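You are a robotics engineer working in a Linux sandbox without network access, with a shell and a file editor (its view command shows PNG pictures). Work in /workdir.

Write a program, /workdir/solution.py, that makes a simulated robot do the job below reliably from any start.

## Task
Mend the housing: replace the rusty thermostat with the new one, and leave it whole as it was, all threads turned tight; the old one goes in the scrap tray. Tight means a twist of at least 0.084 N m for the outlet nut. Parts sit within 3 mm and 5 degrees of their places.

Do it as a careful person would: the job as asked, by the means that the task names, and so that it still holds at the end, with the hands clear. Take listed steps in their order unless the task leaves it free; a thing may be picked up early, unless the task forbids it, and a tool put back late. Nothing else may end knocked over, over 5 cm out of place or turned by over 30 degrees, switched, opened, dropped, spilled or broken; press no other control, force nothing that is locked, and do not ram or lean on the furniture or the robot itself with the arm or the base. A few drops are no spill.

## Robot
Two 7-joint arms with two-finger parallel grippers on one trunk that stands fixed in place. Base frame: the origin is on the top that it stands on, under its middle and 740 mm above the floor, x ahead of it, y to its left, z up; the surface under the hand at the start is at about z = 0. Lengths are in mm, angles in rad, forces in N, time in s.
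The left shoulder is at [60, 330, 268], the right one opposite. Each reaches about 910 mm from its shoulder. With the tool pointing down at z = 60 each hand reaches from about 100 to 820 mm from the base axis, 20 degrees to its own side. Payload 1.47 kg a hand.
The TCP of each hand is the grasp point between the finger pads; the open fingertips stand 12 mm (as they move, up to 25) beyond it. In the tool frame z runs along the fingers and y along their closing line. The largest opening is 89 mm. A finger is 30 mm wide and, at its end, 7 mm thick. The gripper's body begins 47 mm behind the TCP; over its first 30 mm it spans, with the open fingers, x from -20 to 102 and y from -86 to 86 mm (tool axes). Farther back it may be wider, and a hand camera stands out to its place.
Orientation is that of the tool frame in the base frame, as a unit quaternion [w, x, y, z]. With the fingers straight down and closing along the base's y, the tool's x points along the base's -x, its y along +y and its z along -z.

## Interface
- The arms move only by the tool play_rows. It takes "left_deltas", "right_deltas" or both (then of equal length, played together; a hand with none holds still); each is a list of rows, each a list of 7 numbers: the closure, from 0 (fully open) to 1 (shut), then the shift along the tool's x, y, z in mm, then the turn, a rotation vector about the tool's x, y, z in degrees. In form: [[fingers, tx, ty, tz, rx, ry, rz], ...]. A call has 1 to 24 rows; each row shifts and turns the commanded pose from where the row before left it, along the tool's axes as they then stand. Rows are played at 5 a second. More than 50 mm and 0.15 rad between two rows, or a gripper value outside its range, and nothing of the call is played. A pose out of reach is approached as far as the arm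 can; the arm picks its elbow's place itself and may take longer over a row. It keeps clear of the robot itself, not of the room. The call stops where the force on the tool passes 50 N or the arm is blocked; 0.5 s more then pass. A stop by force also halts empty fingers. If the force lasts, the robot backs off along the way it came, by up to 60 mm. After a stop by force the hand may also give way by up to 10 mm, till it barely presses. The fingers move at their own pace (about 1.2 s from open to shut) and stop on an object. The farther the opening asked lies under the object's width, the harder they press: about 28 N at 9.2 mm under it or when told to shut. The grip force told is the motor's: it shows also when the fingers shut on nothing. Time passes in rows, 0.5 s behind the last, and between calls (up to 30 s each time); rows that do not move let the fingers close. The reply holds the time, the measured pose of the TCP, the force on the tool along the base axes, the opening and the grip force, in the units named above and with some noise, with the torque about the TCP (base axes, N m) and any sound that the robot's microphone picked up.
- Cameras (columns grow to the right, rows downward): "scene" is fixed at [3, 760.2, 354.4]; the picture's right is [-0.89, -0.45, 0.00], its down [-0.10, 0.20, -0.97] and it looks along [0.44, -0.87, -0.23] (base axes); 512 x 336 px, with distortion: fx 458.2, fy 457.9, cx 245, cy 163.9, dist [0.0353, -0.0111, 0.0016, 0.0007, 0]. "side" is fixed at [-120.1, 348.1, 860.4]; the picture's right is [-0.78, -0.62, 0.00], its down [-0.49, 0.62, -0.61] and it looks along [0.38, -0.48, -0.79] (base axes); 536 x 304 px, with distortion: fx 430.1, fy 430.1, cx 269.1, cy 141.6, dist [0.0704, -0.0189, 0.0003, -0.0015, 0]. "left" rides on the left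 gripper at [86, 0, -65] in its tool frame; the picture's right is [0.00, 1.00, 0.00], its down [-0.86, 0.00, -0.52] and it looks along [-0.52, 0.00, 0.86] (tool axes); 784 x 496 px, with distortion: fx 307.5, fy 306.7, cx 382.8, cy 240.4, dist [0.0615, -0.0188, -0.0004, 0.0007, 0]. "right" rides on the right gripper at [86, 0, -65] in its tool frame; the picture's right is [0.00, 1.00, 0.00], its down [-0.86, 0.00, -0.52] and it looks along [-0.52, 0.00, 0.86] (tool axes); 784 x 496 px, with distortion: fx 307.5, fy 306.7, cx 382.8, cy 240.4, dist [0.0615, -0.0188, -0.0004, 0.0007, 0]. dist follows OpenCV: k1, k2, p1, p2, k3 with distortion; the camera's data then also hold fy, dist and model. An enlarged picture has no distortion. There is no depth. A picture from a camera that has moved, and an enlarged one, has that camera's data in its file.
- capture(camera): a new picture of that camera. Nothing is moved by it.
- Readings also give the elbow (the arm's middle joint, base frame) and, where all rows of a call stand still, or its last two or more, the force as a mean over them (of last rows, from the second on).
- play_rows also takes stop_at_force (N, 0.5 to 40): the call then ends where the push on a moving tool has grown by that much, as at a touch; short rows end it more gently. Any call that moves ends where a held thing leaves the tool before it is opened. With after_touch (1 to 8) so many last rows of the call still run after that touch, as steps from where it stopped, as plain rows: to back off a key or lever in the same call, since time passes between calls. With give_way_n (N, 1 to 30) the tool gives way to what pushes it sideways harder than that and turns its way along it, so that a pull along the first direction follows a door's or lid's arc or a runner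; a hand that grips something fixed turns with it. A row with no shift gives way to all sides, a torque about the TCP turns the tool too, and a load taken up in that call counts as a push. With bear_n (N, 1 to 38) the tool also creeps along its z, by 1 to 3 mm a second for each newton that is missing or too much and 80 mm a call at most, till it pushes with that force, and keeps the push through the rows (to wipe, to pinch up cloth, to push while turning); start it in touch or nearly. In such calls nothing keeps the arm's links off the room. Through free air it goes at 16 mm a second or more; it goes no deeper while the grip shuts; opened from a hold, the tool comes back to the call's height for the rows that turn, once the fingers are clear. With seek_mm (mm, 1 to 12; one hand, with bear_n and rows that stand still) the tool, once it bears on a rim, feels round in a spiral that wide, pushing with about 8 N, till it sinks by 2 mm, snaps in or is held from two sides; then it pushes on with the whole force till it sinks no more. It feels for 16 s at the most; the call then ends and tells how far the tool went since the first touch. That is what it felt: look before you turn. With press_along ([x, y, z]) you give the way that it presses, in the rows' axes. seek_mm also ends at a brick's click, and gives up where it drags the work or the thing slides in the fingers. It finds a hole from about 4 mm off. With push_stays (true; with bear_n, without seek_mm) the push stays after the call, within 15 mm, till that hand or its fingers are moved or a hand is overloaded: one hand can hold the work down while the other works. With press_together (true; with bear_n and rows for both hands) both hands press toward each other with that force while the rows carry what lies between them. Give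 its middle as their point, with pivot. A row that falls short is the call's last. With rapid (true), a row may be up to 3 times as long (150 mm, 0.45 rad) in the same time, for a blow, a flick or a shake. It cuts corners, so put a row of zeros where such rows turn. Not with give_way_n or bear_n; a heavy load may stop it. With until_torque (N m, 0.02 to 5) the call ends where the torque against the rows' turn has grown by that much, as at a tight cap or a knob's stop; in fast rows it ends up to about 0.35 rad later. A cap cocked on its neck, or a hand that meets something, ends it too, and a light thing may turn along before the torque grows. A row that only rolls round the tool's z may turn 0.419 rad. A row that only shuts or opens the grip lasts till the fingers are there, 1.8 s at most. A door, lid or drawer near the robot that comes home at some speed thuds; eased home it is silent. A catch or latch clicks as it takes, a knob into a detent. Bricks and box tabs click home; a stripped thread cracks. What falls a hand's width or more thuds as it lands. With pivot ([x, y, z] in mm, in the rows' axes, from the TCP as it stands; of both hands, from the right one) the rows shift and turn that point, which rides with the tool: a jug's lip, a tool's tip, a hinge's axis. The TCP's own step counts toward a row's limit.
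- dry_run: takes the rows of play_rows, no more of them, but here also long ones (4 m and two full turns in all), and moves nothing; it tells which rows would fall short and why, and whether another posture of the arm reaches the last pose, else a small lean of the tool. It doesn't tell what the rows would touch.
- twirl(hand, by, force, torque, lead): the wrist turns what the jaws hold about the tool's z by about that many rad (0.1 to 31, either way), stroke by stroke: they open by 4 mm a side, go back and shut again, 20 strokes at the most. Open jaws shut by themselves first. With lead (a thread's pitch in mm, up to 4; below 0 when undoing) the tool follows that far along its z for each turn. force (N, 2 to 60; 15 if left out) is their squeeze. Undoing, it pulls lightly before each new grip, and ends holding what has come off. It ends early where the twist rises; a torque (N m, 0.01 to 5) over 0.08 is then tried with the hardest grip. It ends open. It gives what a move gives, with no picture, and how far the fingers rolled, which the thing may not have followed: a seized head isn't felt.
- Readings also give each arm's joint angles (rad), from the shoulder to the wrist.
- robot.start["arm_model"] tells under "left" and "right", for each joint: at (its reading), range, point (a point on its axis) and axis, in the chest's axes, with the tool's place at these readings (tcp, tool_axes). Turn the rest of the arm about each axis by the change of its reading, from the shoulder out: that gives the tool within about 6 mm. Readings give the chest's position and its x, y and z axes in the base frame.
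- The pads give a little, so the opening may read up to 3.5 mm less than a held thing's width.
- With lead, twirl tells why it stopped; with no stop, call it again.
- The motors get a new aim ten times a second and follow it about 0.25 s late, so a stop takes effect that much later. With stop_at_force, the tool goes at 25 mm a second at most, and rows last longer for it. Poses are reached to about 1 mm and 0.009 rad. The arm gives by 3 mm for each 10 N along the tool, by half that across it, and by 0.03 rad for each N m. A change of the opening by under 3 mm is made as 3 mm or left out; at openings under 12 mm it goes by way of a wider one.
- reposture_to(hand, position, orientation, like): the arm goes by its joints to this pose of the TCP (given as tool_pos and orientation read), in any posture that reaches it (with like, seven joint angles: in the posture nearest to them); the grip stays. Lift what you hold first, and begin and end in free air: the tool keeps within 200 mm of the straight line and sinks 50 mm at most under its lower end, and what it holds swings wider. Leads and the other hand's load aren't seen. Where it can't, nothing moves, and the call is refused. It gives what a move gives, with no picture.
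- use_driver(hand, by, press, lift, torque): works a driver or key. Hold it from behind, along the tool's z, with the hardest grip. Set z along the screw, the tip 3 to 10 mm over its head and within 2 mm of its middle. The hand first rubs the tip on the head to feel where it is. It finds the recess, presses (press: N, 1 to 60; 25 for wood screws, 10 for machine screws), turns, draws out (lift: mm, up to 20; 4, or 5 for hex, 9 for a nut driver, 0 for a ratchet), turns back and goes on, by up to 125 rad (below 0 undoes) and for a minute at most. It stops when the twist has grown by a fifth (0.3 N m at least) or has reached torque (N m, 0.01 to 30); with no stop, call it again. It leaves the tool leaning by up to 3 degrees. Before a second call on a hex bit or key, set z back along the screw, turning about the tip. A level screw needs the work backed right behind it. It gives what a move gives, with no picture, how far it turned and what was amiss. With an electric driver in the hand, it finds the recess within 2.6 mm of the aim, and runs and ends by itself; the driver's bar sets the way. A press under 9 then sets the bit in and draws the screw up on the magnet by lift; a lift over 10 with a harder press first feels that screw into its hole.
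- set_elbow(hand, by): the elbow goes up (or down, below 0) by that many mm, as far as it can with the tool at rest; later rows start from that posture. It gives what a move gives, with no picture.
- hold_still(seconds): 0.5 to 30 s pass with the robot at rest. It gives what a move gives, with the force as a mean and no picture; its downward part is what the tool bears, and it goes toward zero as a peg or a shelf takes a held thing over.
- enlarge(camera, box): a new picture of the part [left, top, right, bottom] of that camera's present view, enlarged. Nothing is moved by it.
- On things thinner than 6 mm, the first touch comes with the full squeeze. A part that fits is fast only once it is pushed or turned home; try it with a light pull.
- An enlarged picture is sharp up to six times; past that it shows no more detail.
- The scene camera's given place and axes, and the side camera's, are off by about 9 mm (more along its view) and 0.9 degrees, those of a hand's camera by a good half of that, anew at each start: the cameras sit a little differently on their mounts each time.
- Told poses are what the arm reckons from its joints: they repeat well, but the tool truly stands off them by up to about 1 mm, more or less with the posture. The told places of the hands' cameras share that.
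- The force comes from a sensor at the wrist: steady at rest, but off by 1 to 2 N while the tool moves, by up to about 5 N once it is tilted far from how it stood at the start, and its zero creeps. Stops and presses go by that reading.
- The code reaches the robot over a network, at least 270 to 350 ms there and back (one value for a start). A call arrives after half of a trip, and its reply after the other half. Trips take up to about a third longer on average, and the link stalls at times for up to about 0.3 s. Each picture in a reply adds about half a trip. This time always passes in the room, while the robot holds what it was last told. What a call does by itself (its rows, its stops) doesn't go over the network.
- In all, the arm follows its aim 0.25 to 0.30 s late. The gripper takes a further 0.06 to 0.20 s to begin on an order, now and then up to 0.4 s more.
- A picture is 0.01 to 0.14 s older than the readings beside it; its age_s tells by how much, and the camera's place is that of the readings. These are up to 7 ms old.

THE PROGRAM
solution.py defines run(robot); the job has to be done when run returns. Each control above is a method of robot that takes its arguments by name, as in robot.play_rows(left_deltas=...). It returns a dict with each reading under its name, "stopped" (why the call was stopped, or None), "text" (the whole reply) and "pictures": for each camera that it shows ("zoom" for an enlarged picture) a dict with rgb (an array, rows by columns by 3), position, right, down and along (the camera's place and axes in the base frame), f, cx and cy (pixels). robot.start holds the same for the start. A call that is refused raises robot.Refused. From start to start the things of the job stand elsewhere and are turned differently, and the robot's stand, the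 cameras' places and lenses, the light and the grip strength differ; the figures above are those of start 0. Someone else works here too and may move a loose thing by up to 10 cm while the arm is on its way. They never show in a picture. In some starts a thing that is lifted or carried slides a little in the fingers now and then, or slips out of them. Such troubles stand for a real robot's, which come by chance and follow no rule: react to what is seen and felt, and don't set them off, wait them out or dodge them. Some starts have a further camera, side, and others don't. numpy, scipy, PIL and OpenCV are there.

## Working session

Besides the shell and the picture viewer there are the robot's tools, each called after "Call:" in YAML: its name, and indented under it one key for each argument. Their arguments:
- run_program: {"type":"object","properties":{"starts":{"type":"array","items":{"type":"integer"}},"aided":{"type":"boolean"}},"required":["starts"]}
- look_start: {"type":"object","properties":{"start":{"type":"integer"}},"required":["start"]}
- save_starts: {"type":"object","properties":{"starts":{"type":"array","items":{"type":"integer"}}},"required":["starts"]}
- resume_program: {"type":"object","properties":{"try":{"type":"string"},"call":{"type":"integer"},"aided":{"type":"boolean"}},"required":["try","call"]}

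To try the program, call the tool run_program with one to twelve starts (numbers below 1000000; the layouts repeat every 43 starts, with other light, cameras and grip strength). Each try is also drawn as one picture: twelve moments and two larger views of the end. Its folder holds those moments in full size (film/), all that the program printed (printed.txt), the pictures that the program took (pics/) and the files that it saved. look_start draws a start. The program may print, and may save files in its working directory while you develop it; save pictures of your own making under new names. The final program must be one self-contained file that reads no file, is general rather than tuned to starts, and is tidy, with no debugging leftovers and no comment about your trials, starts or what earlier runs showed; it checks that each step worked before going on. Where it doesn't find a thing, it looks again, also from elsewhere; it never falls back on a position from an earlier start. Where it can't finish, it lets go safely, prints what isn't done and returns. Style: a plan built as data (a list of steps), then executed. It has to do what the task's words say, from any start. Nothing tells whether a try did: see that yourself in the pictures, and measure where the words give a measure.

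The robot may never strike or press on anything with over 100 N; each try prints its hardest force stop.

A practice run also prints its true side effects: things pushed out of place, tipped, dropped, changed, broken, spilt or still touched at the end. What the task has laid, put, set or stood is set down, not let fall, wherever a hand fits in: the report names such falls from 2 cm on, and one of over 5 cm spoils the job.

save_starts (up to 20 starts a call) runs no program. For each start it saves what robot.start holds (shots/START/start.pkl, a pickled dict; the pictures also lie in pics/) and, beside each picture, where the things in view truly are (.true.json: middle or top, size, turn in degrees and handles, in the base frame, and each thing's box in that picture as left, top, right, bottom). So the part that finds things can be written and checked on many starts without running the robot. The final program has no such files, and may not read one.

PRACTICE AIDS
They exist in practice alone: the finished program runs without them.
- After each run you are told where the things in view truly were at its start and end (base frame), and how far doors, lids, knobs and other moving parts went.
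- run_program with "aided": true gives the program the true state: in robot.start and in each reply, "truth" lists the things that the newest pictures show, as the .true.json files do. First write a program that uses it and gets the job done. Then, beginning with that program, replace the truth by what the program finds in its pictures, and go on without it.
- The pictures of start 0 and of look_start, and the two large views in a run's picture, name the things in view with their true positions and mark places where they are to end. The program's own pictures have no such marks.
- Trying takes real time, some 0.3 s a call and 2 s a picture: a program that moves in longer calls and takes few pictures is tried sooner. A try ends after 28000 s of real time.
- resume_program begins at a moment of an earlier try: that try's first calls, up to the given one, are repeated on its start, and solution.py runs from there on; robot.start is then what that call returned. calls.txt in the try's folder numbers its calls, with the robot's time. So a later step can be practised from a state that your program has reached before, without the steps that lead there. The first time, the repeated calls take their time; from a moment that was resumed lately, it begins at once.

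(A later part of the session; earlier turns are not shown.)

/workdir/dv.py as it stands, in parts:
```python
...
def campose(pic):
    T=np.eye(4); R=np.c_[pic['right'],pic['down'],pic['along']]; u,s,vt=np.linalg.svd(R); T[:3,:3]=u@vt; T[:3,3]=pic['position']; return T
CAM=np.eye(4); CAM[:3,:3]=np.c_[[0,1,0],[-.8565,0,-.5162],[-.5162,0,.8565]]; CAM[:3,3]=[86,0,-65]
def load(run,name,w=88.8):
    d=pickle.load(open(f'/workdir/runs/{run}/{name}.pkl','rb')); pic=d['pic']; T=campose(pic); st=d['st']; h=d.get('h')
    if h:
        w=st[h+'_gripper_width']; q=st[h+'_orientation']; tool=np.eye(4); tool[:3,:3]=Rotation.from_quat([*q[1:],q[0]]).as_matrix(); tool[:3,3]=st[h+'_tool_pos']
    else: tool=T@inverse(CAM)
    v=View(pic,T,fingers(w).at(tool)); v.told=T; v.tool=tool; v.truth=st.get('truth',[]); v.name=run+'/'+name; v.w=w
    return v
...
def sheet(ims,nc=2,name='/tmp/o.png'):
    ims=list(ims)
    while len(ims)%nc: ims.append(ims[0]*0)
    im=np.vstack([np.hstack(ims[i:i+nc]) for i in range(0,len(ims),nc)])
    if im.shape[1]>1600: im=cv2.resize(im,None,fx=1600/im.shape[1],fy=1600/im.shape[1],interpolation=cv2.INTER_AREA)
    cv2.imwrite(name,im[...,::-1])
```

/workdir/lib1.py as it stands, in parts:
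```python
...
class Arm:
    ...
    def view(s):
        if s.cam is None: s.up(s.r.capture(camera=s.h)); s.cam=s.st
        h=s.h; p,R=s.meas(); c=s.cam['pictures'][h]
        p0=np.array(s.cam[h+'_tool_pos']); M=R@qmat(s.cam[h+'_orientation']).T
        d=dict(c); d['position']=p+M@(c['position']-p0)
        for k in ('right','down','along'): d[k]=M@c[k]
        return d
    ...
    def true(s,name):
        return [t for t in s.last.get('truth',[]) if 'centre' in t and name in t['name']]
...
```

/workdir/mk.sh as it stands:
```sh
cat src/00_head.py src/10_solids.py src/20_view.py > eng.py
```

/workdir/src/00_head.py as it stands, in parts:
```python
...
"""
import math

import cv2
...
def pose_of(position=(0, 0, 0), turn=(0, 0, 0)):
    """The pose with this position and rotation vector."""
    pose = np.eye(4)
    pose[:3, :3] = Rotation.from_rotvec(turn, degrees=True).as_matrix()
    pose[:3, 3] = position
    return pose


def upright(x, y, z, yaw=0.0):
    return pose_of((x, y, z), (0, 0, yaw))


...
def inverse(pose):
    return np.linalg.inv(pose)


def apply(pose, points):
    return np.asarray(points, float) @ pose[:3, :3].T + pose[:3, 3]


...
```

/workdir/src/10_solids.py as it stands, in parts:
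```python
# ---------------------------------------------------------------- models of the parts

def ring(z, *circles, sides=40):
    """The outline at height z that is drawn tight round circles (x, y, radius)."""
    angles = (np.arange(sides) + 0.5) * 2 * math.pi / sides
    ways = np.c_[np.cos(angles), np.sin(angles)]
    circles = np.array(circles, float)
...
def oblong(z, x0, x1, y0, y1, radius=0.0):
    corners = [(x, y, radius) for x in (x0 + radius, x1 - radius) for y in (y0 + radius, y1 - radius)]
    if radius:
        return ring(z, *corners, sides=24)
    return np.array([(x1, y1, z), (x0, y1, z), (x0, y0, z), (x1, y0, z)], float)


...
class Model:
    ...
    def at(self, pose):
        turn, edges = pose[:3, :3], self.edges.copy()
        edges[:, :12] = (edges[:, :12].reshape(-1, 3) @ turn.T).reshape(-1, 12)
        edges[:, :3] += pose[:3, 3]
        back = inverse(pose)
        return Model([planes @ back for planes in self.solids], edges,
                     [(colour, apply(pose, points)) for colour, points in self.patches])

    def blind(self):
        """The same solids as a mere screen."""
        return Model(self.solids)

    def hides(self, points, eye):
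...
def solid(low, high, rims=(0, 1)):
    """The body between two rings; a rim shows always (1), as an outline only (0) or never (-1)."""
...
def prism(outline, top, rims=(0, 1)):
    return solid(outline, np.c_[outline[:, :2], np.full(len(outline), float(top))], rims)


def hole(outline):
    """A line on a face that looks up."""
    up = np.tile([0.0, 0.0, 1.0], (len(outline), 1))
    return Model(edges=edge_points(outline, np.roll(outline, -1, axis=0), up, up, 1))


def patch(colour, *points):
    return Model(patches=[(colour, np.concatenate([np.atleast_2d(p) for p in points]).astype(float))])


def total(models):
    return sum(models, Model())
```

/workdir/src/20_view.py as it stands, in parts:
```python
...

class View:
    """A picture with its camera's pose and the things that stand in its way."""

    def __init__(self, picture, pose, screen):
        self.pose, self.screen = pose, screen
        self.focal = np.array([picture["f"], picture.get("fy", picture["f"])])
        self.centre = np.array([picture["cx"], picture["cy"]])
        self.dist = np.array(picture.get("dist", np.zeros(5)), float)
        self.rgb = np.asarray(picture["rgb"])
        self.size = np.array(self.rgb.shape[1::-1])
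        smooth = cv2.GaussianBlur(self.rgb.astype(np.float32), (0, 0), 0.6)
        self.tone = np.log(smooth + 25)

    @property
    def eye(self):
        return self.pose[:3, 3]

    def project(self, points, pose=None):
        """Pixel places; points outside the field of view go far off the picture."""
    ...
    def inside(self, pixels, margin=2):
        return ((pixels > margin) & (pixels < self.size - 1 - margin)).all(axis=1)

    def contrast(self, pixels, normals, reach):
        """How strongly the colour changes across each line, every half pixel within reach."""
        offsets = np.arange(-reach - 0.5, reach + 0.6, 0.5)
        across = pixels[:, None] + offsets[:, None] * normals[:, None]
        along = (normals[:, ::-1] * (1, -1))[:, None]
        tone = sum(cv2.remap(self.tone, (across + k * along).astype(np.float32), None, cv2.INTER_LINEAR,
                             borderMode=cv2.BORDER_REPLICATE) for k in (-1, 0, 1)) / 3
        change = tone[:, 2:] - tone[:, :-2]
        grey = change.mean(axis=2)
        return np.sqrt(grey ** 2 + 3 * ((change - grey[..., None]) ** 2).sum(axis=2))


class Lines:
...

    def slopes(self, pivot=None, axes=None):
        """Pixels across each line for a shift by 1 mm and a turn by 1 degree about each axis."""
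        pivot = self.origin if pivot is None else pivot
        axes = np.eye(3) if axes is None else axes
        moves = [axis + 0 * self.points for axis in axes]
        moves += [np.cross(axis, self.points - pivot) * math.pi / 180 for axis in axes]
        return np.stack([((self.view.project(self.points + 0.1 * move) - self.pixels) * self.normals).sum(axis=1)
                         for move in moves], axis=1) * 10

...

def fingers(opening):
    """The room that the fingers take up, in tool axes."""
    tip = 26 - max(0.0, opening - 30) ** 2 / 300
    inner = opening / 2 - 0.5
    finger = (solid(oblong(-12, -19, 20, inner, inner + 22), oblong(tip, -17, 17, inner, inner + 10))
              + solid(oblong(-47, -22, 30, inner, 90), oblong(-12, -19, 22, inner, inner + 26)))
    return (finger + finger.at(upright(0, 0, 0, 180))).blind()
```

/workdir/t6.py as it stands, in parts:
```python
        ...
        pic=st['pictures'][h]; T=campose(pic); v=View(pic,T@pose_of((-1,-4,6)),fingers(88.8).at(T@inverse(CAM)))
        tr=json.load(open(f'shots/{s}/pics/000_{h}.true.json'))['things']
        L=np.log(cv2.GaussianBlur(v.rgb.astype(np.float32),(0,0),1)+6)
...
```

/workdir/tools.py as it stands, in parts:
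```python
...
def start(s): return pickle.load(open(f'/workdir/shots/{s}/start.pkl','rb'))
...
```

```bash
cd /workdir; cat > t7.py <<'E'
from dv import *
import json,glob
np.set_printoptions(suppress=True,linewidth=200,precision=0)
for s in range(33):
    T={}
    for f in glob.glob(f'shots/{s}/pics/*true.json'):
        for t in json.load(open(f))['things']: T[t['name']]=t
    st=pickle.load(open(f'shots/{s}/start.pkl','rb'))
    c=lambda n: np.array(T[n].get('centre',T[n].get('top'))[:2]) if n in T else np.array([np.nan]*2)
    h=T['thermostat housing']; H=upright(*h['centre'][:2],0,h['yaw'])@upright(0,4,0)
    th=c('new thermostat'); L=T.get('thermostat leaflet'); LP=upright(*L['centre'][:2],0,L['yaw'])
    print(s,'H',H[:2,3],h['yaw'],'th',th,T.get('new thermostat',{}).get('yaw'),'uv',apply(inverse(H),[*th,0])[:2],'in leaflet frame',apply(inverse(LP),[*th,0])[:2]+[0,96],'leaf uv',apply(inverse(H),apply(LP,[0,-96,0]))[:2],L['yaw'],'board',c('spares board'),'tray',c('scrap tray'),st['chest position'])
print(st['arm_model']['left'])
E
python3 t7.py; grep -h -A3 -i "dry" runs/00[4-7]*/printed.txt | head -20;  grep -h -i "dry_run" runs/00[4-7]*/solution.py | head
```

```text
0 H [230.  50.] -90.0 th [312. 175.] -51.0 uv [-125.   82.] in leaflet frame [ -52. -107.] leaf uv [-66. 185.] -94.0 board [240. 340.] tray [ 260. -270.] [-0.1, -0.1, 268.1]
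1 H [450.  30.] 0.0 th [273.  81.] -163.0 uv [-177.   51.] in leaflet frame [-112. -152.] leaf uv [-76. 210.] 4.0 board [160.  40.] tray [770.  60.] [-0.2, 0.1, 267.8]
2 H [500.  30.] 0.0 th [338. -23.] 39.0 uv [-162.  -53.] in leaflet frame [-231. -202.] leaf uv [ 66. 153.] 1.0 board [210.  40.] tray [820.  60.] [-0.1, -0.0, 268.1]
3 H [550.  30.] 0.0 th [419. -10.] 159.0 uv [-131.  -40.] in leaflet frame [ -14. -230.] leaf uv [-78. 184.] -10.0 board [260.  40.] tray [870.  60.] [0.1, -0.0, 268.0]
4 H [550.  30.] 0.0 th [416. 122.] -110.0 uv [-134.   92.] in leaflet frame [ 12. -94.] leaf uv [-132.  187.] -8.0 board [260.  40.] tray [870.  60.] [-0.0, -0.1, 267.9]
5 H [230.  50.] -90.0 th [197. 202.] -133.0 uv [-152.  -33.] in leaflet frame [-257. -194.] leaf uv [ 80. 191.] -83.0 board [240. 340.] tray [ 260. -270.] [-0.1, 0.0, 268.0]
6 H [230.  50.] -90.0 th [330. 166.] 21.0 uv [-116.  100.] in leaflet frame [-103.  -95.] leaf uv [-20. 202.] -86.0 board [240. 340.] tray [ 260. -270.] [-0.1, 0.1, 268.0]
7 H [550.  30.] 0.0 th [231. 227.] -70.0 uv [-319.  197.] in leaflet frame [-429.   77.] leaf uv [112. 127.] 1.0 board [260.  40.] tray [870.  60.] [-0.0, -0.0, 268.0]
8 H [230.  50.] -90.0 th [250. 198.] 170.0 uv [-148.   20.] in leaflet frame [-201. -150.] leaf uv [ 51. 173.] -89.0 board [240. 340.] tray [ 260. -270.] [0.0, 0.1, 268.0]
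9 H [230.  50.] -90.0 th [364. 169.] 26.0 uv [-119.  134.] in leaflet frame [-188.  -81.] leaf uv [ 69. 215.] -90.0 board [240. 340.] tray [ 260. -270.] [0.1, -0.0, 268.0]
10 H [500.  30.] 0.0 th [348.  63.] -158.0 uv [-152.   33.] in leaflet frame [-112. -157.] leaf uv [-15. 168.] -10.0 board [210.  40.] tray [820.  60.] [-0.0, 0.1, 268.1]
11 H [230.  50.] -90.0 th [225. 202.] -11.0 uv [-152.   -5.] in leaflet frame [-158. -156.] leaf uv [ -5. 161.] -86.0 board [240. 340.] tray [ 260. -270.] [0.0, 0.0, 268.2]
12 H [500.  30.] 0.0 th [340. 107.] 100.0 uv [-160.   77.] in leaflet frame [-144. -126.] leaf uv [-18. 205.] 1.0 board [210.  40.] tray [820.  60.] [-0.2, 0.0, 268.0]
13 H [230.  50.] -90.0 th [313. 187.] 141.0 uv [-137.   83.] in leaflet frame [ -98. -134.] leaf uv [-30. 210.] -94.0 board [240. 340.] tray [ 260. -270.] [0.2, 0.0, 268.0]
14 H [230.  50.] -90.0 th [358. 128.] 87.0 uv [-78. 128.] in leaflet frame [  3. -78.] leaf uv [-86. 205.] -86.0 board [240. 340.] tray [ 260. -270.] [-0.2, 0.1, 268.0]
15 H [550.  30.] 0.0 th [419. -14.] 1.0 uv [-131.  -44.] in leaflet frame [-243. -193.] leaf uv [102. 161.] 3.0 board [260.  40.] tray [870.  60.] [-0.0, 0.0, 267.8]
16 H [550.  30.] 0.0 th [ 523. -101.] 18.0 uv [ -27. -131.] in leaflet frame [ 178. -266.] leaf uv [-119.  175.] -17.0 board [260.  40.] tray [870.  60.] [-0.1, 0.1, 268.1]
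17 H [450.  30.] 0.0 th [330. -67.] -162.0 uv [-120.  -97.] in leaflet frame [-157. -298.] leaf uv [ 82. 173.] -9.0 board [160.  40.] tray [770.  60.] [-0.3, -0.1, 268.2]
18 H [230.  50.] -90.0 th [333. 200.] 25.0 uv [-150.  103.] in leaflet frame [-195. -103.] leaf uv [ 44. 209.] -89.0 board [240. 340.] tray [ 260. -270.] [-0.0, -0.2, 268.0]
19 H [500.  30.] 0.0 th [393. 167.] 54.0 uv [-107.  137.] in leaflet frame [ 10. -80.] leaf uv [-113.  217.] -3.0 board [210.  40.] tray [820.  60.] [0.1, -0.0, 267.9]
20 H [550.  30.] 0.0 th [ 461. -125.] 21.0 uv [ -89. -155.] in leaflet frame [-270. -292.] leaf uv [127. 179.] 10.0 board [365. -90.] tray [870.  60.] [0.1, 0.0, 267.9]
21 H [550.  30.] 0.0 th [414. -62.] -105.0 uv [-136.  -92.] in leaflet frame [-235. -284.] leaf uv [ 89. 200.] 2.0 board [260.  40.] tray [870.  60.] [0.1, 0.1, 267.9]
22 H [550.  30.] 0.0 th [248. 257.] -79.0 uv [-302.  227.] in leaflet frame [-267.   36.] leaf uv [-42. 154.] -8.0 board [260.  40.] tray [870.  60.] [0.1, -0.1, 267.9]
23 H [450.  30.] 0.0 th [300.  83.] 117.0 uv [-150.   53.] in leaflet frame [ -70. -133.] leaf uv [-71. 181.] -4.0 board [160.  40.] tray [770.  60.] [0.0, -0.0, 267.9]
24 H [450.  30.] 0.0 th [295. 139.] 92.0 uv [-155.  109.] in leaflet frame [-211.  -93.] leaf uv [ 51. 213.] 3.0 board [160.  40.] tray [770.  60.] [-0.0, 0.1, 268.2]
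25 H [230.  50.] -90.0 th [263. 203.] -136.0 uv [-153.   33.] in leaflet frame [ -85. -174.] leaf uv [-62. 204.] -92.0 board [240. 340.] tray [ 260. -270.] [-0.0, 0.0, 268.1]
26 H [450.  30.] 0.0 th [325.  88.] 39.0 uv [-125.   58.] in leaflet frame [-100. -149.] leaf uv [ -1. 187.] -10.0 board [160.  40.] tray [770.  60.] [-0.1, -0.1, 267.9]
27 H [450.  30.] 0.0 th [270. 205.] -133.0 uv [-180.  175.] in leaflet frame [-284.   -6.] leaf uv [102. 147.] -7.0 board [160.  40.] tray [770.  60.] [0.0, 0.1, 268.1]
28 H [230.  50.] -90.0 th [352.  76.] -123.0 uv [-26. 122.] in leaflet frame [ 31. -68.] leaf uv [-56. 191.] -91.0 board [240. 340.] tray [ 260. -270.] [0.0, -0.2, 268.0]
29 H [230.  50.] -90.0 th [391. 212.] 77.0 uv [-162.  161.] in leaflet frame [-207.  -56.] leaf uv [ 46. 213.] -91.0 board [240. 340.] tray [ 260. -270.] [0.1, 0.1, 268.0]
30 H [230.  50.] -90.0 th [332. 224.] 135.0 uv [-174.  102.] in leaflet frame [-150. -107.] leaf uv [-24. 209.] -90.0 board [240. 340.] tray [ 260. -270.] [0.1, 0.1, 267.9]
31 H [450.  30.] 0.0 th [263.  97.] -63.0 uv [-187.   67.] in leaflet frame [-191. -139.] leaf uv [ 22. 178.] -8.0 board [149. 121.] tray [770.  60.] [0.0, 0.1, 268.1]
32 H [550.  30.] 0.0 th [249. 254.] 162.0 uv [-301.  224.] in leaflet frame [-343.  109.] leaf uv [ 51. 152.] 6.0 board [260.  40.] tray [870.  60.] [0.1, 0.0, 267.9]
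{'at': [0.51766, -0.50649, -0.0192, 2.21936, -0.00942, 1.42838, -2.63981], 'range': [[-3.05433, 3.05433], [-2.02458, 2.05949], [-3.05433, 3.05433], [-0.05236, 3.15905], [-3.05433, 3.05433], [-1.65806, 3.10669], [-3.05433, 3.05433]], 'point': [[60.0, 330.0, 0.0], [60.0, 330.0, 0.0], [-63.5, 400.3, 256.2], [-23.2, 378.5, 281.7], [284.0, 210.7, 309.9], [284.0, 210.7, 309.9], [350.7, 174.1, 213.0]], 'axis': [[0.0, 0.0, -1.0], [0.4948, 0.869, 0.0], [0.4216, -0.2401, -0.8744], [0.4801, 0.8771, -0.0093], [-0.8677, 0.4765, 0.1416], [0.4813, 0.8765, 0.0001], [-0.0004, 0.0001, 1.0]], 'slides': [False, False, False, False, False, False, False], 'tcp': [350.7, 174.1, 63.2], 'tool_axes': [[-1.0, 0.0004, -0.0004], [0.0004, 1.0, -0.0001], [0.0004, -0.0001, -1.0]]}
```

```bash
cd /workdir; python3 - <<'E'
import cv2,numpy as np,os
ims=[]
for s in (22,7,20,5):
    row=[]
    for c in ('scene','side','left'):
        f=f'shots/{s}/pics/000_{c}.png'
        im=cv2.imread(f) if os.path.exists(f) else np.zeros((336,512,3),np.uint8)
        im=cv2.resize(im,(533,340)); im=(255*(im/255.)**.8).astype(np.uint8); cv2.putText(im,f'{s} {c}',(5,18),0,.6,(0,255,255),1); row.append(im)
    ims.append(np.hstack(row))
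cv2.imwrite('/tmp/o.png',np.vstack(ims))
E
ls runs/010_start3 runs/010_start3/film | head -40
```

```text
runs/010_start3:
calls.txt
film
film.png
g0.pkl
g1.pkl
g2.pkl
g3.pkl
held.pkl
nut0.pkl
nut1.pkl
nutz0.pkl
nutz1.pkl
o0.pkl
o1.pkl
o2.pkl
o3.pkl
o4.pkl
o5.pkl
pics
printed.txt
solution.py

runs/010_start3/film:
00_0s.png
01_15s.png
02_39s.png
03_52s.png
04_72s.png
05_85s.png
06_103s.png
07_120s.png
08_147s.png
09_169s.png
10_202s.png
11_220s.png
```

View /tmp/o.png

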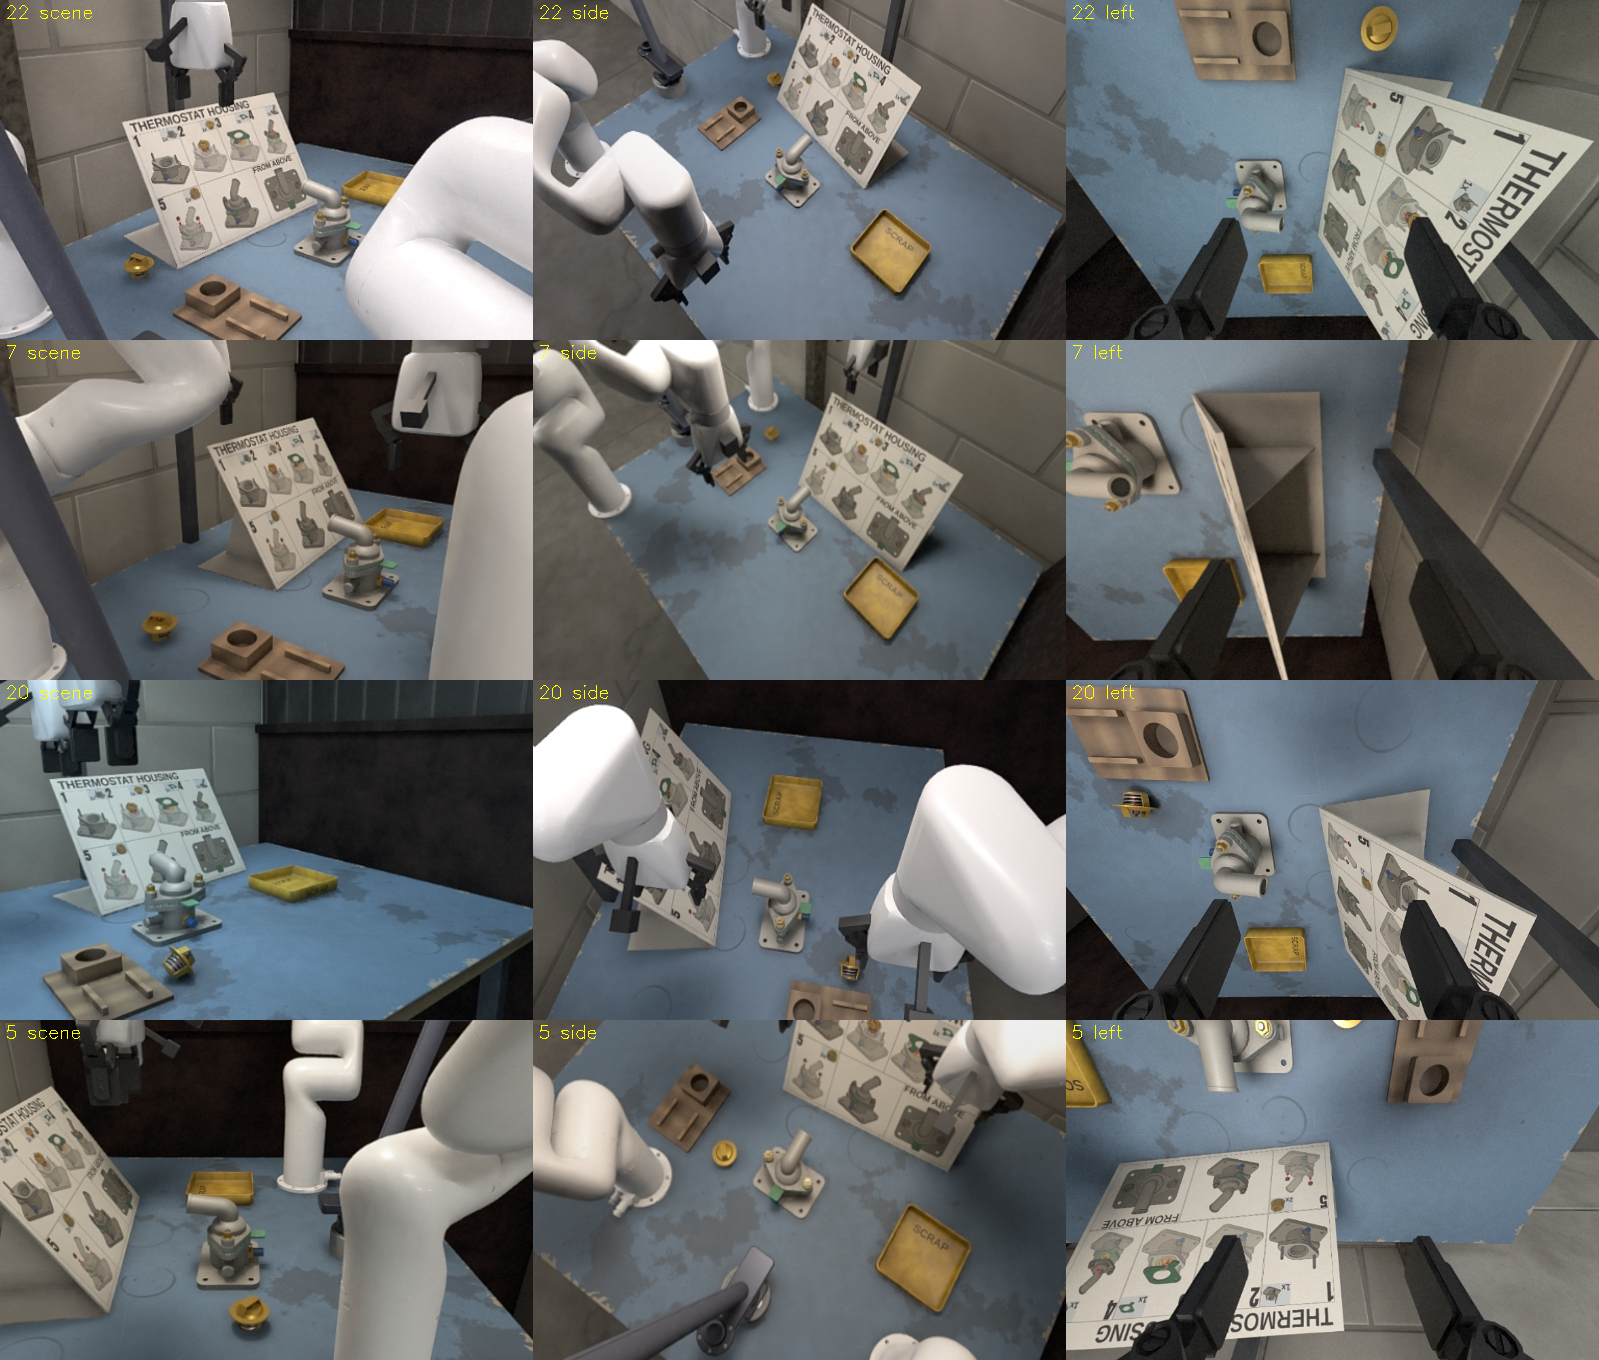

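```bash
cd /workdir; python3 - <<'E'
import json,glob
for s in range(33):
    T={}
    for f in glob.glob(f'shots/{s}/pics/*true.json'):
        for t in json.load(open(f))['things']: T[t['name']]=t
    for t in T.values():
        if t.get('tilt',0)!=0 or (t['name']=='new thermostat' and t['centre'][2]!=21): print(s,t)
E
python3 - <<'E'
import cv2,numpy as np,json,glob
ims=[]
for s in range(33):
    best=None
    for f in glob.glob(f'/workdir/shots/{s}/pics/*true.json'):
        for t in json.load(open(f))['things']:
            if t['name']=='new thermostat' and 'box' in t:
                b=t['box']; im=cv2.imread(f.replace('.true.json','.png')); 
                if b[0]>0 and b[1]>0 and b[2]<im.shape[1] and b[3]<im.shape[0] and (best is None or b[2]-b[0]>best[0]): best=(b[2]-b[0],b,im)
    if best is None: ims.append(np.zeros((175,175,3),np.uint8)); continue
    w,b,im=best; c=((b[0]+b[2])/2,(b[1]+b[3])/2); p=cv2.getRectSubPix(im,(int(w*1.5),int(w*1.5)),c); p=cv2.resize(p,(175,175),interpolation=cv2.INTER_CUBIC); cv2.putText(p,str(s),(5,18),0,.6,(0,255,255),1); ims.append(p)
while len(ims)%9: ims.append(ims[0]*0)
cv2.imwrite('/tmp/o.png',np.vstack([np.hstack(ims[i:i+9]) for i in range(0,len(ims),9)]))
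E
```

```text
20 {'name': 'new thermostat', 'centre': [461.0, -125.0, 22.0], 'size': [54.0, 54.0, 42.0], 'yaw': 21.0, 'tilt': 64, 'foot_top_z': [-15.0, 60.0], 'box': [68, 161, 135, 201]}
31 {'name': 'new thermostat', 'centre': [263.0, 97.0, 22.0], 'size': [54.0, 54.0, 42.0], 'yaw': -63.0, 'tilt': 64, 'foot_top_z': [-15.0, 60.0], 'box': [292, 16, 344, 76]}
```

View /tmp/o.png

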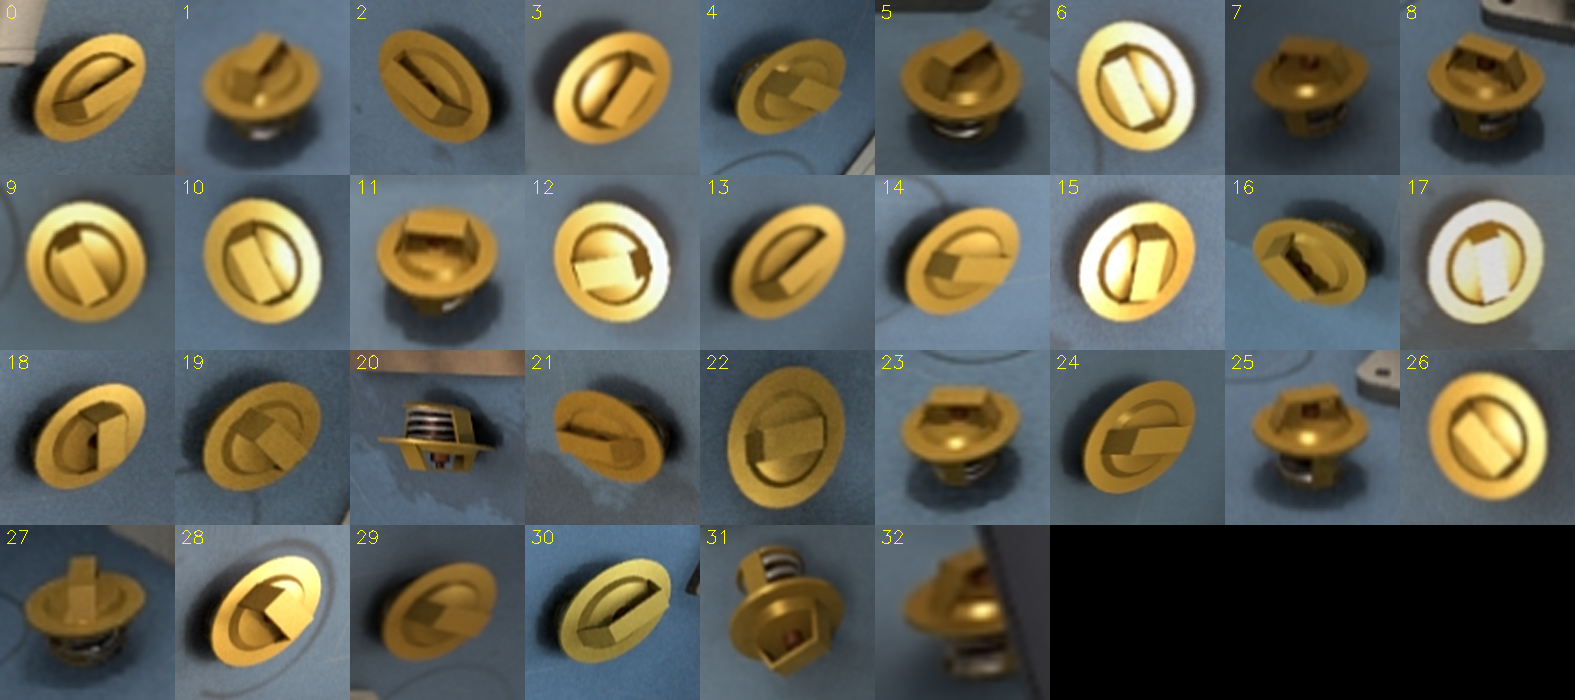

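```bash
cd /workdir; python3 - <<'E'
s=open('src/10_solids.py').read()
s+='''def dots(z, radius, x=0.0, y=0.0, count=8):
    return ring(z, (x, y, radius), sides=count)


def flange(z):
    return ring(z, (0, 0, 35.9), (-STUD, 0, 11.9), (STUD, 0, 11.9), sides=64)


def stud_model():
    shank = prism(dots(62, 3.8, count=16), 97, (0, 0))
    return shank + solid(dots(97, 3.8, count=16), dots(STUD_TOP, 3, count=16), (-1, 1))


def housing_model():
    """Origin on the table between the studs, x along them, y away from the blue sensor."""
    corners = [(x, y) for x in (-1, 1) for y in (-1, 1)]
    return (prism(oblong(0, -70, 70, -50, 50, 14.5), 11, (-1, 1))
            + total(hole(dots(11, 4.25, 56 * x, 36 * y, 16)) for x, y in corners)
            + prism(dots(11, 32.8, count=40), 50, (-1, -1))
            + prism(flange(50), 62) + hole(dots(62, 27.5, count=40))
            + total(stud_model().at(upright(x, 0, 0)) for x in (-STUD, STUD))
            + prism(dots(30, 7.2, count=20), 57.3).at(pose_of((0, 0, 28), (90, 0, 0)))
            + patch("metal", [(a * x, b * y, 11) for x, y in corners for a, b in ((64, 22), (42, 44))])
            + patch("table", [(a * x, b * y, 0) for x, y in corners for a, b in ((88, 30), (82, 60), (45, 68))]))


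def gasket_model():
    return (prism(flange(0), 3) + hole(dots(3, 22.5, count=32))
            + prism(oblong(0, -12, 12, -60, -20, 5.4), 3, (-1, 1))
            + patch("green", oblong(3, -7, 7, -55, -43)))


def outlet_model():
    section = lambda radius: dots(0, radius, count=32)
    bend = [pose_of((0, 15, 34), (-angle, 0, 0)) @ pose_of((0, -15, 0)) for angle in np.linspace(0, 81.8, 6)]
    path = [pose_of((0, 0, 30.5))] + bend + [bend[-1] @ pose_of((0, 0, 47.7))]
    boss = prism(dots(8, 10.4, count=28), 19.3) + hole(dots(19.3, 4.6, count=20))
    return (prism(flange(0), 8) + total(boss.at(upright(x, 0, 0)) for x in (-STUD, STUD))
            + prism(dots(8, 28.2, count=40), 18.3, (0, 0))
            + solid(dots(18.3, 28.2, count=40), dots(30.5, 15.8, count=40), (-1, -1))
            + total(solid(apply(a, section(15.8)), apply(b, section(15.8)), (-1, -1))
                    for a, b in zip(path, path[1:]))
            + prism(section(16.9), 5, (0, 0)).at(path[-1])
            + patch("metal", [(x, y, 50 + y / 7) for x in (-8, 8) for y in (10, 25, 40, 55)])
            + patch("metal", [(x * a, y, z) for x in (-1, 1)
                              for a, y, z in ((55, 0, 15), (34, 8, 8), (34, -8, 8), (20, -15, 15))]))


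def nut_model():
    return (prism(dots(0, 8.3, count=24), 0.8, (-1, 1)) + prism(dots(0.8, 6.5, count=6), 10)
            + hole(dots(10, 3.8, count=16)))


def thermostat_body():
    return (prism(dots(24.3, 27, count=60), 26.5)
            + solid(dots(26.5, 18.6, count=40), dots(30.5, 16, count=40), (1, 1))
            + prism(dots(0, 16, count=24), 24.3).blind())


def thermostat_model():
    return thermostat_body() + solid(oblong(26.5, -19, 19, -6, 6), oblong(42.2, -13, 13, -6, 6), (-1, 1))


def tray_model():
    return (solid(oblong(0, -73, 73, -73, 73, 11), oblong(27, -75, 75, -75, 75, 11))
            + patch("brass", oblong(15, -60, 60, -60, 60), dots(15, 55))
            + patch("table", oblong(15, -92, 92, -50, 50), oblong(15, -50, 50, -92, 92)))


def blob(colour, z, inner, outer):
    """Patches for a lump of one colour that stands alone."""
    return patch(colour, dots(z, inner), dots(z, inner / 2, count=4)) + patch("not " + colour, dots(z, outer, count=12))


'''
s=s.replace("# ---------------------------------------------------------------- models of the parts\n","# ---------------------------------------------------------------- models of the parts\n\nSTUD = 49.0\nSTUD_TOP = 98.5\n\n")
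open('src/10_solids.py','w').write(s)

s=open('src/20_view.py').read()
s=s.replace('''        self.tone = np.log(smooth + 25)
''','''        self.tone = np.log(smooth + 25)
        self.colours = colour_classes(smooth)
''')
s=s.replace('''class View:''','''def colour_classes(rgb):
    """For each kind of surface, which pixels have its colour; the table's blue sets the balance."""
    red, green, blue = np.log(cv2.GaussianBlur(rgb, (0, 0), 0.8) + 6).transpose(2, 0, 1)
    warm, leafy, light = red - blue, green - (red + blue) / 2, (red + green + blue) / 3
    lit = light[::4, ::4] > np.percentile(light[::4, ::4], 45)
    bluest = lit & (warm[::4, ::4] <= np.percentile(warm[::4, ::4][lit], 35))
    warm, leafy, light = (a - np.median(a[::4, ::4][bluest]) for a in (warm, leafy, light))
    brass = ((warm > 0.8) & (leafy > 0.1)) | ((warm > 0.5) & (leafy > 0.08) & (light > 0.55))
    rust = (warm > 0.65) & (leafy < 0.08) & ~brass
    return {"table": (warm < 0.31) & (np.abs(leafy) < 0.12) & (light > -1.4) & (light < 0.55),
            "metal": (warm > 0.3) & (warm < 0.65) & (np.abs(leafy) < 0.1),
            "green": (warm < 0.6) & (leafy > 0.15),
            "brass": brass, "not brass": ~brass, "rust": rust, "not rust": ~rust}


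class View:''')
s=s.replace('''    def contrast(self''','''    def has(self, colour, points, unseen=0.0):
        """1 where a point's pixel has the colour and 0 where not."""
        pixels = self.project(points)
        shown = self.inside(pixels)
        columns, rows = np.round(pixels[shown]).astype(int).T
        found = np.full(len(points), unseen, np.float32)
        found[shown] = np.where(self.covered[rows, columns], unseen, self.colours[colour][rows, columns])
        return found

    @functools.cached_property
    def covered(self):
        """The pixels that the hand and its load take up."""
        columns, rows = np.meshgrid(*(np.arange(4, n, 8) for n in self.size))
        pixels = np.c_[columns.ravel(), rows.ravel()].astype(float)
        flat = cv2.undistortPoints(((pixels - self.centre) / self.focal)[:, None], np.eye(3), self.dist)[:, 0]
        far = apply(self.pose, np.c_[flat, np.ones(len(flat))] * 1000)
        mask = self.screen.hides(far, self.eye).reshape(rows.shape).astype(np.uint8)
        return cv2.resize(cv2.dilate(mask, None), tuple(self.size), interpolation=cv2.INTER_NEAREST) > 0

    def contrast(self''')
s=s.replace('''def fingers(opening):''','''def likely_places(view, model, around, radius, yaws, cell, count=3):
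    """The upright poses near a place at which the picture best shows the model's colours."""
    margin = int(max(np.abs(points[:, :2]).max() for _, points in model.patches) * 1.5 / cell) + 1
    side = 2 * int(radius / cell) + 1
    steps = (np.arange(side + 2 * margin) - side // 2 - margin) * cell
    xs, ys = np.meshgrid(around[0] + steps, around[1] + steps, indexing="ij")

    @functools.cache
    def layer(colour, z):
        found = view.has(colour, np.c_[xs.ravel(), ys.ravel(), np.full(xs.size, z)], unseen=0.3)
        return cv2.GaussianBlur(found.reshape(xs.shape), (0, 0), 0.6)

    def agreement(colour, points):
        cells = np.round(points[:, :2] / cell).astype(int) + margin
        return sum(layer(colour, 6.0 * round(z / 6))[i:i + side, j:j + side]
                   for (i, j), z in zip(cells, points[:, 2])) / len(points)

    best, best_yaw = np.zeros((side, side)), np.zeros((side, side))
    for yaw in yaws:
        turn = upright(0, 0, 0, yaw)
        score = math.prod(0.1 + agreement(colour, apply(turn, points)) for colour, points in model.patches)
        best_yaw[score > best] = yaw
        best = np.maximum(best, score)
    places = []
    for _ in range(count):
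        i, j = np.unravel_index(np.argmax(best), best.shape)
        if best[i, j] < 0.55 ** len(model.patches):
            break
        places.append(upright(xs[i + margin, 0], ys[0, j + margin], 0, best_yaw[i, j]))
        best[max(0, i - 5):i + 6, max(0, j - 5):j + 6] = 0
    return places


def fingers(opening):''')
s=s.replace('''    def slopes(self, pivot=None, axes=None):''','''    def slopes(self):''').replace('''        pivot = self.origin if pivot is None else pivot
        axes = np.eye(3) if axes is None else axes
        moves = [axis + 0 * self.points for axis in axes]
        moves += [np.cross(axis, self.points - pivot) * math.pi / 180 for axis in axes]
''','''        moves = [*np.eye(3), *(np.cross(axis, self.points - self.origin) * math.pi / 180 for axis in np.eye(3))]
''')
open('src/20_view.py','w').write(s)
s=open('src/00_head.py').read().replace("import math\n","import functools\nimport math\n"); open('src/00_head.py','w').write(s)
E
sh mk.sh; cat > t8.py <<'E'
from dv import *
import json,time
np.set_printoptions(suppress=True,linewidth=200,precision=1)
def cls(v):
    im=np.zeros_like(v.rgb)
    for k,c in dict(table=(40,60,160),metal=(150,150,150),green=(0,255,0),brass=(255,220,0),rust=(200,60,30)).items(): im[v.colours[k]]=c
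    im[v.covered]//=2
    return im
def sv(s,h):
    st=pickle.load(open(f'shots/{s}/start.pkl','rb')); pic=st['pictures'][h]; T=campose(pic); v=View(pic,T,fingers(88.8).at(T@inverse(CAM))); v.name=f'{s}{h}'
    v.tr={t['name']:t for t in json.load(open(f'shots/{s}/pics/000_{h}.true.json'))['things']}; return v
if __name__=='__main__':
    V=[sv(*a) for a in[(0,'left'),(6,'left'),(17,'right'),(20,'left'),(30,'left'),(22,'left')]]+[load('011_start3','t2'),load('010_start3','held'),load('010_start3','g2'),load('010_start0','o5')]
    sheet([x for v in V for x in(v.rgb,cls(v))],4)
E
python3 t8.py
```

```text
(no output)
```

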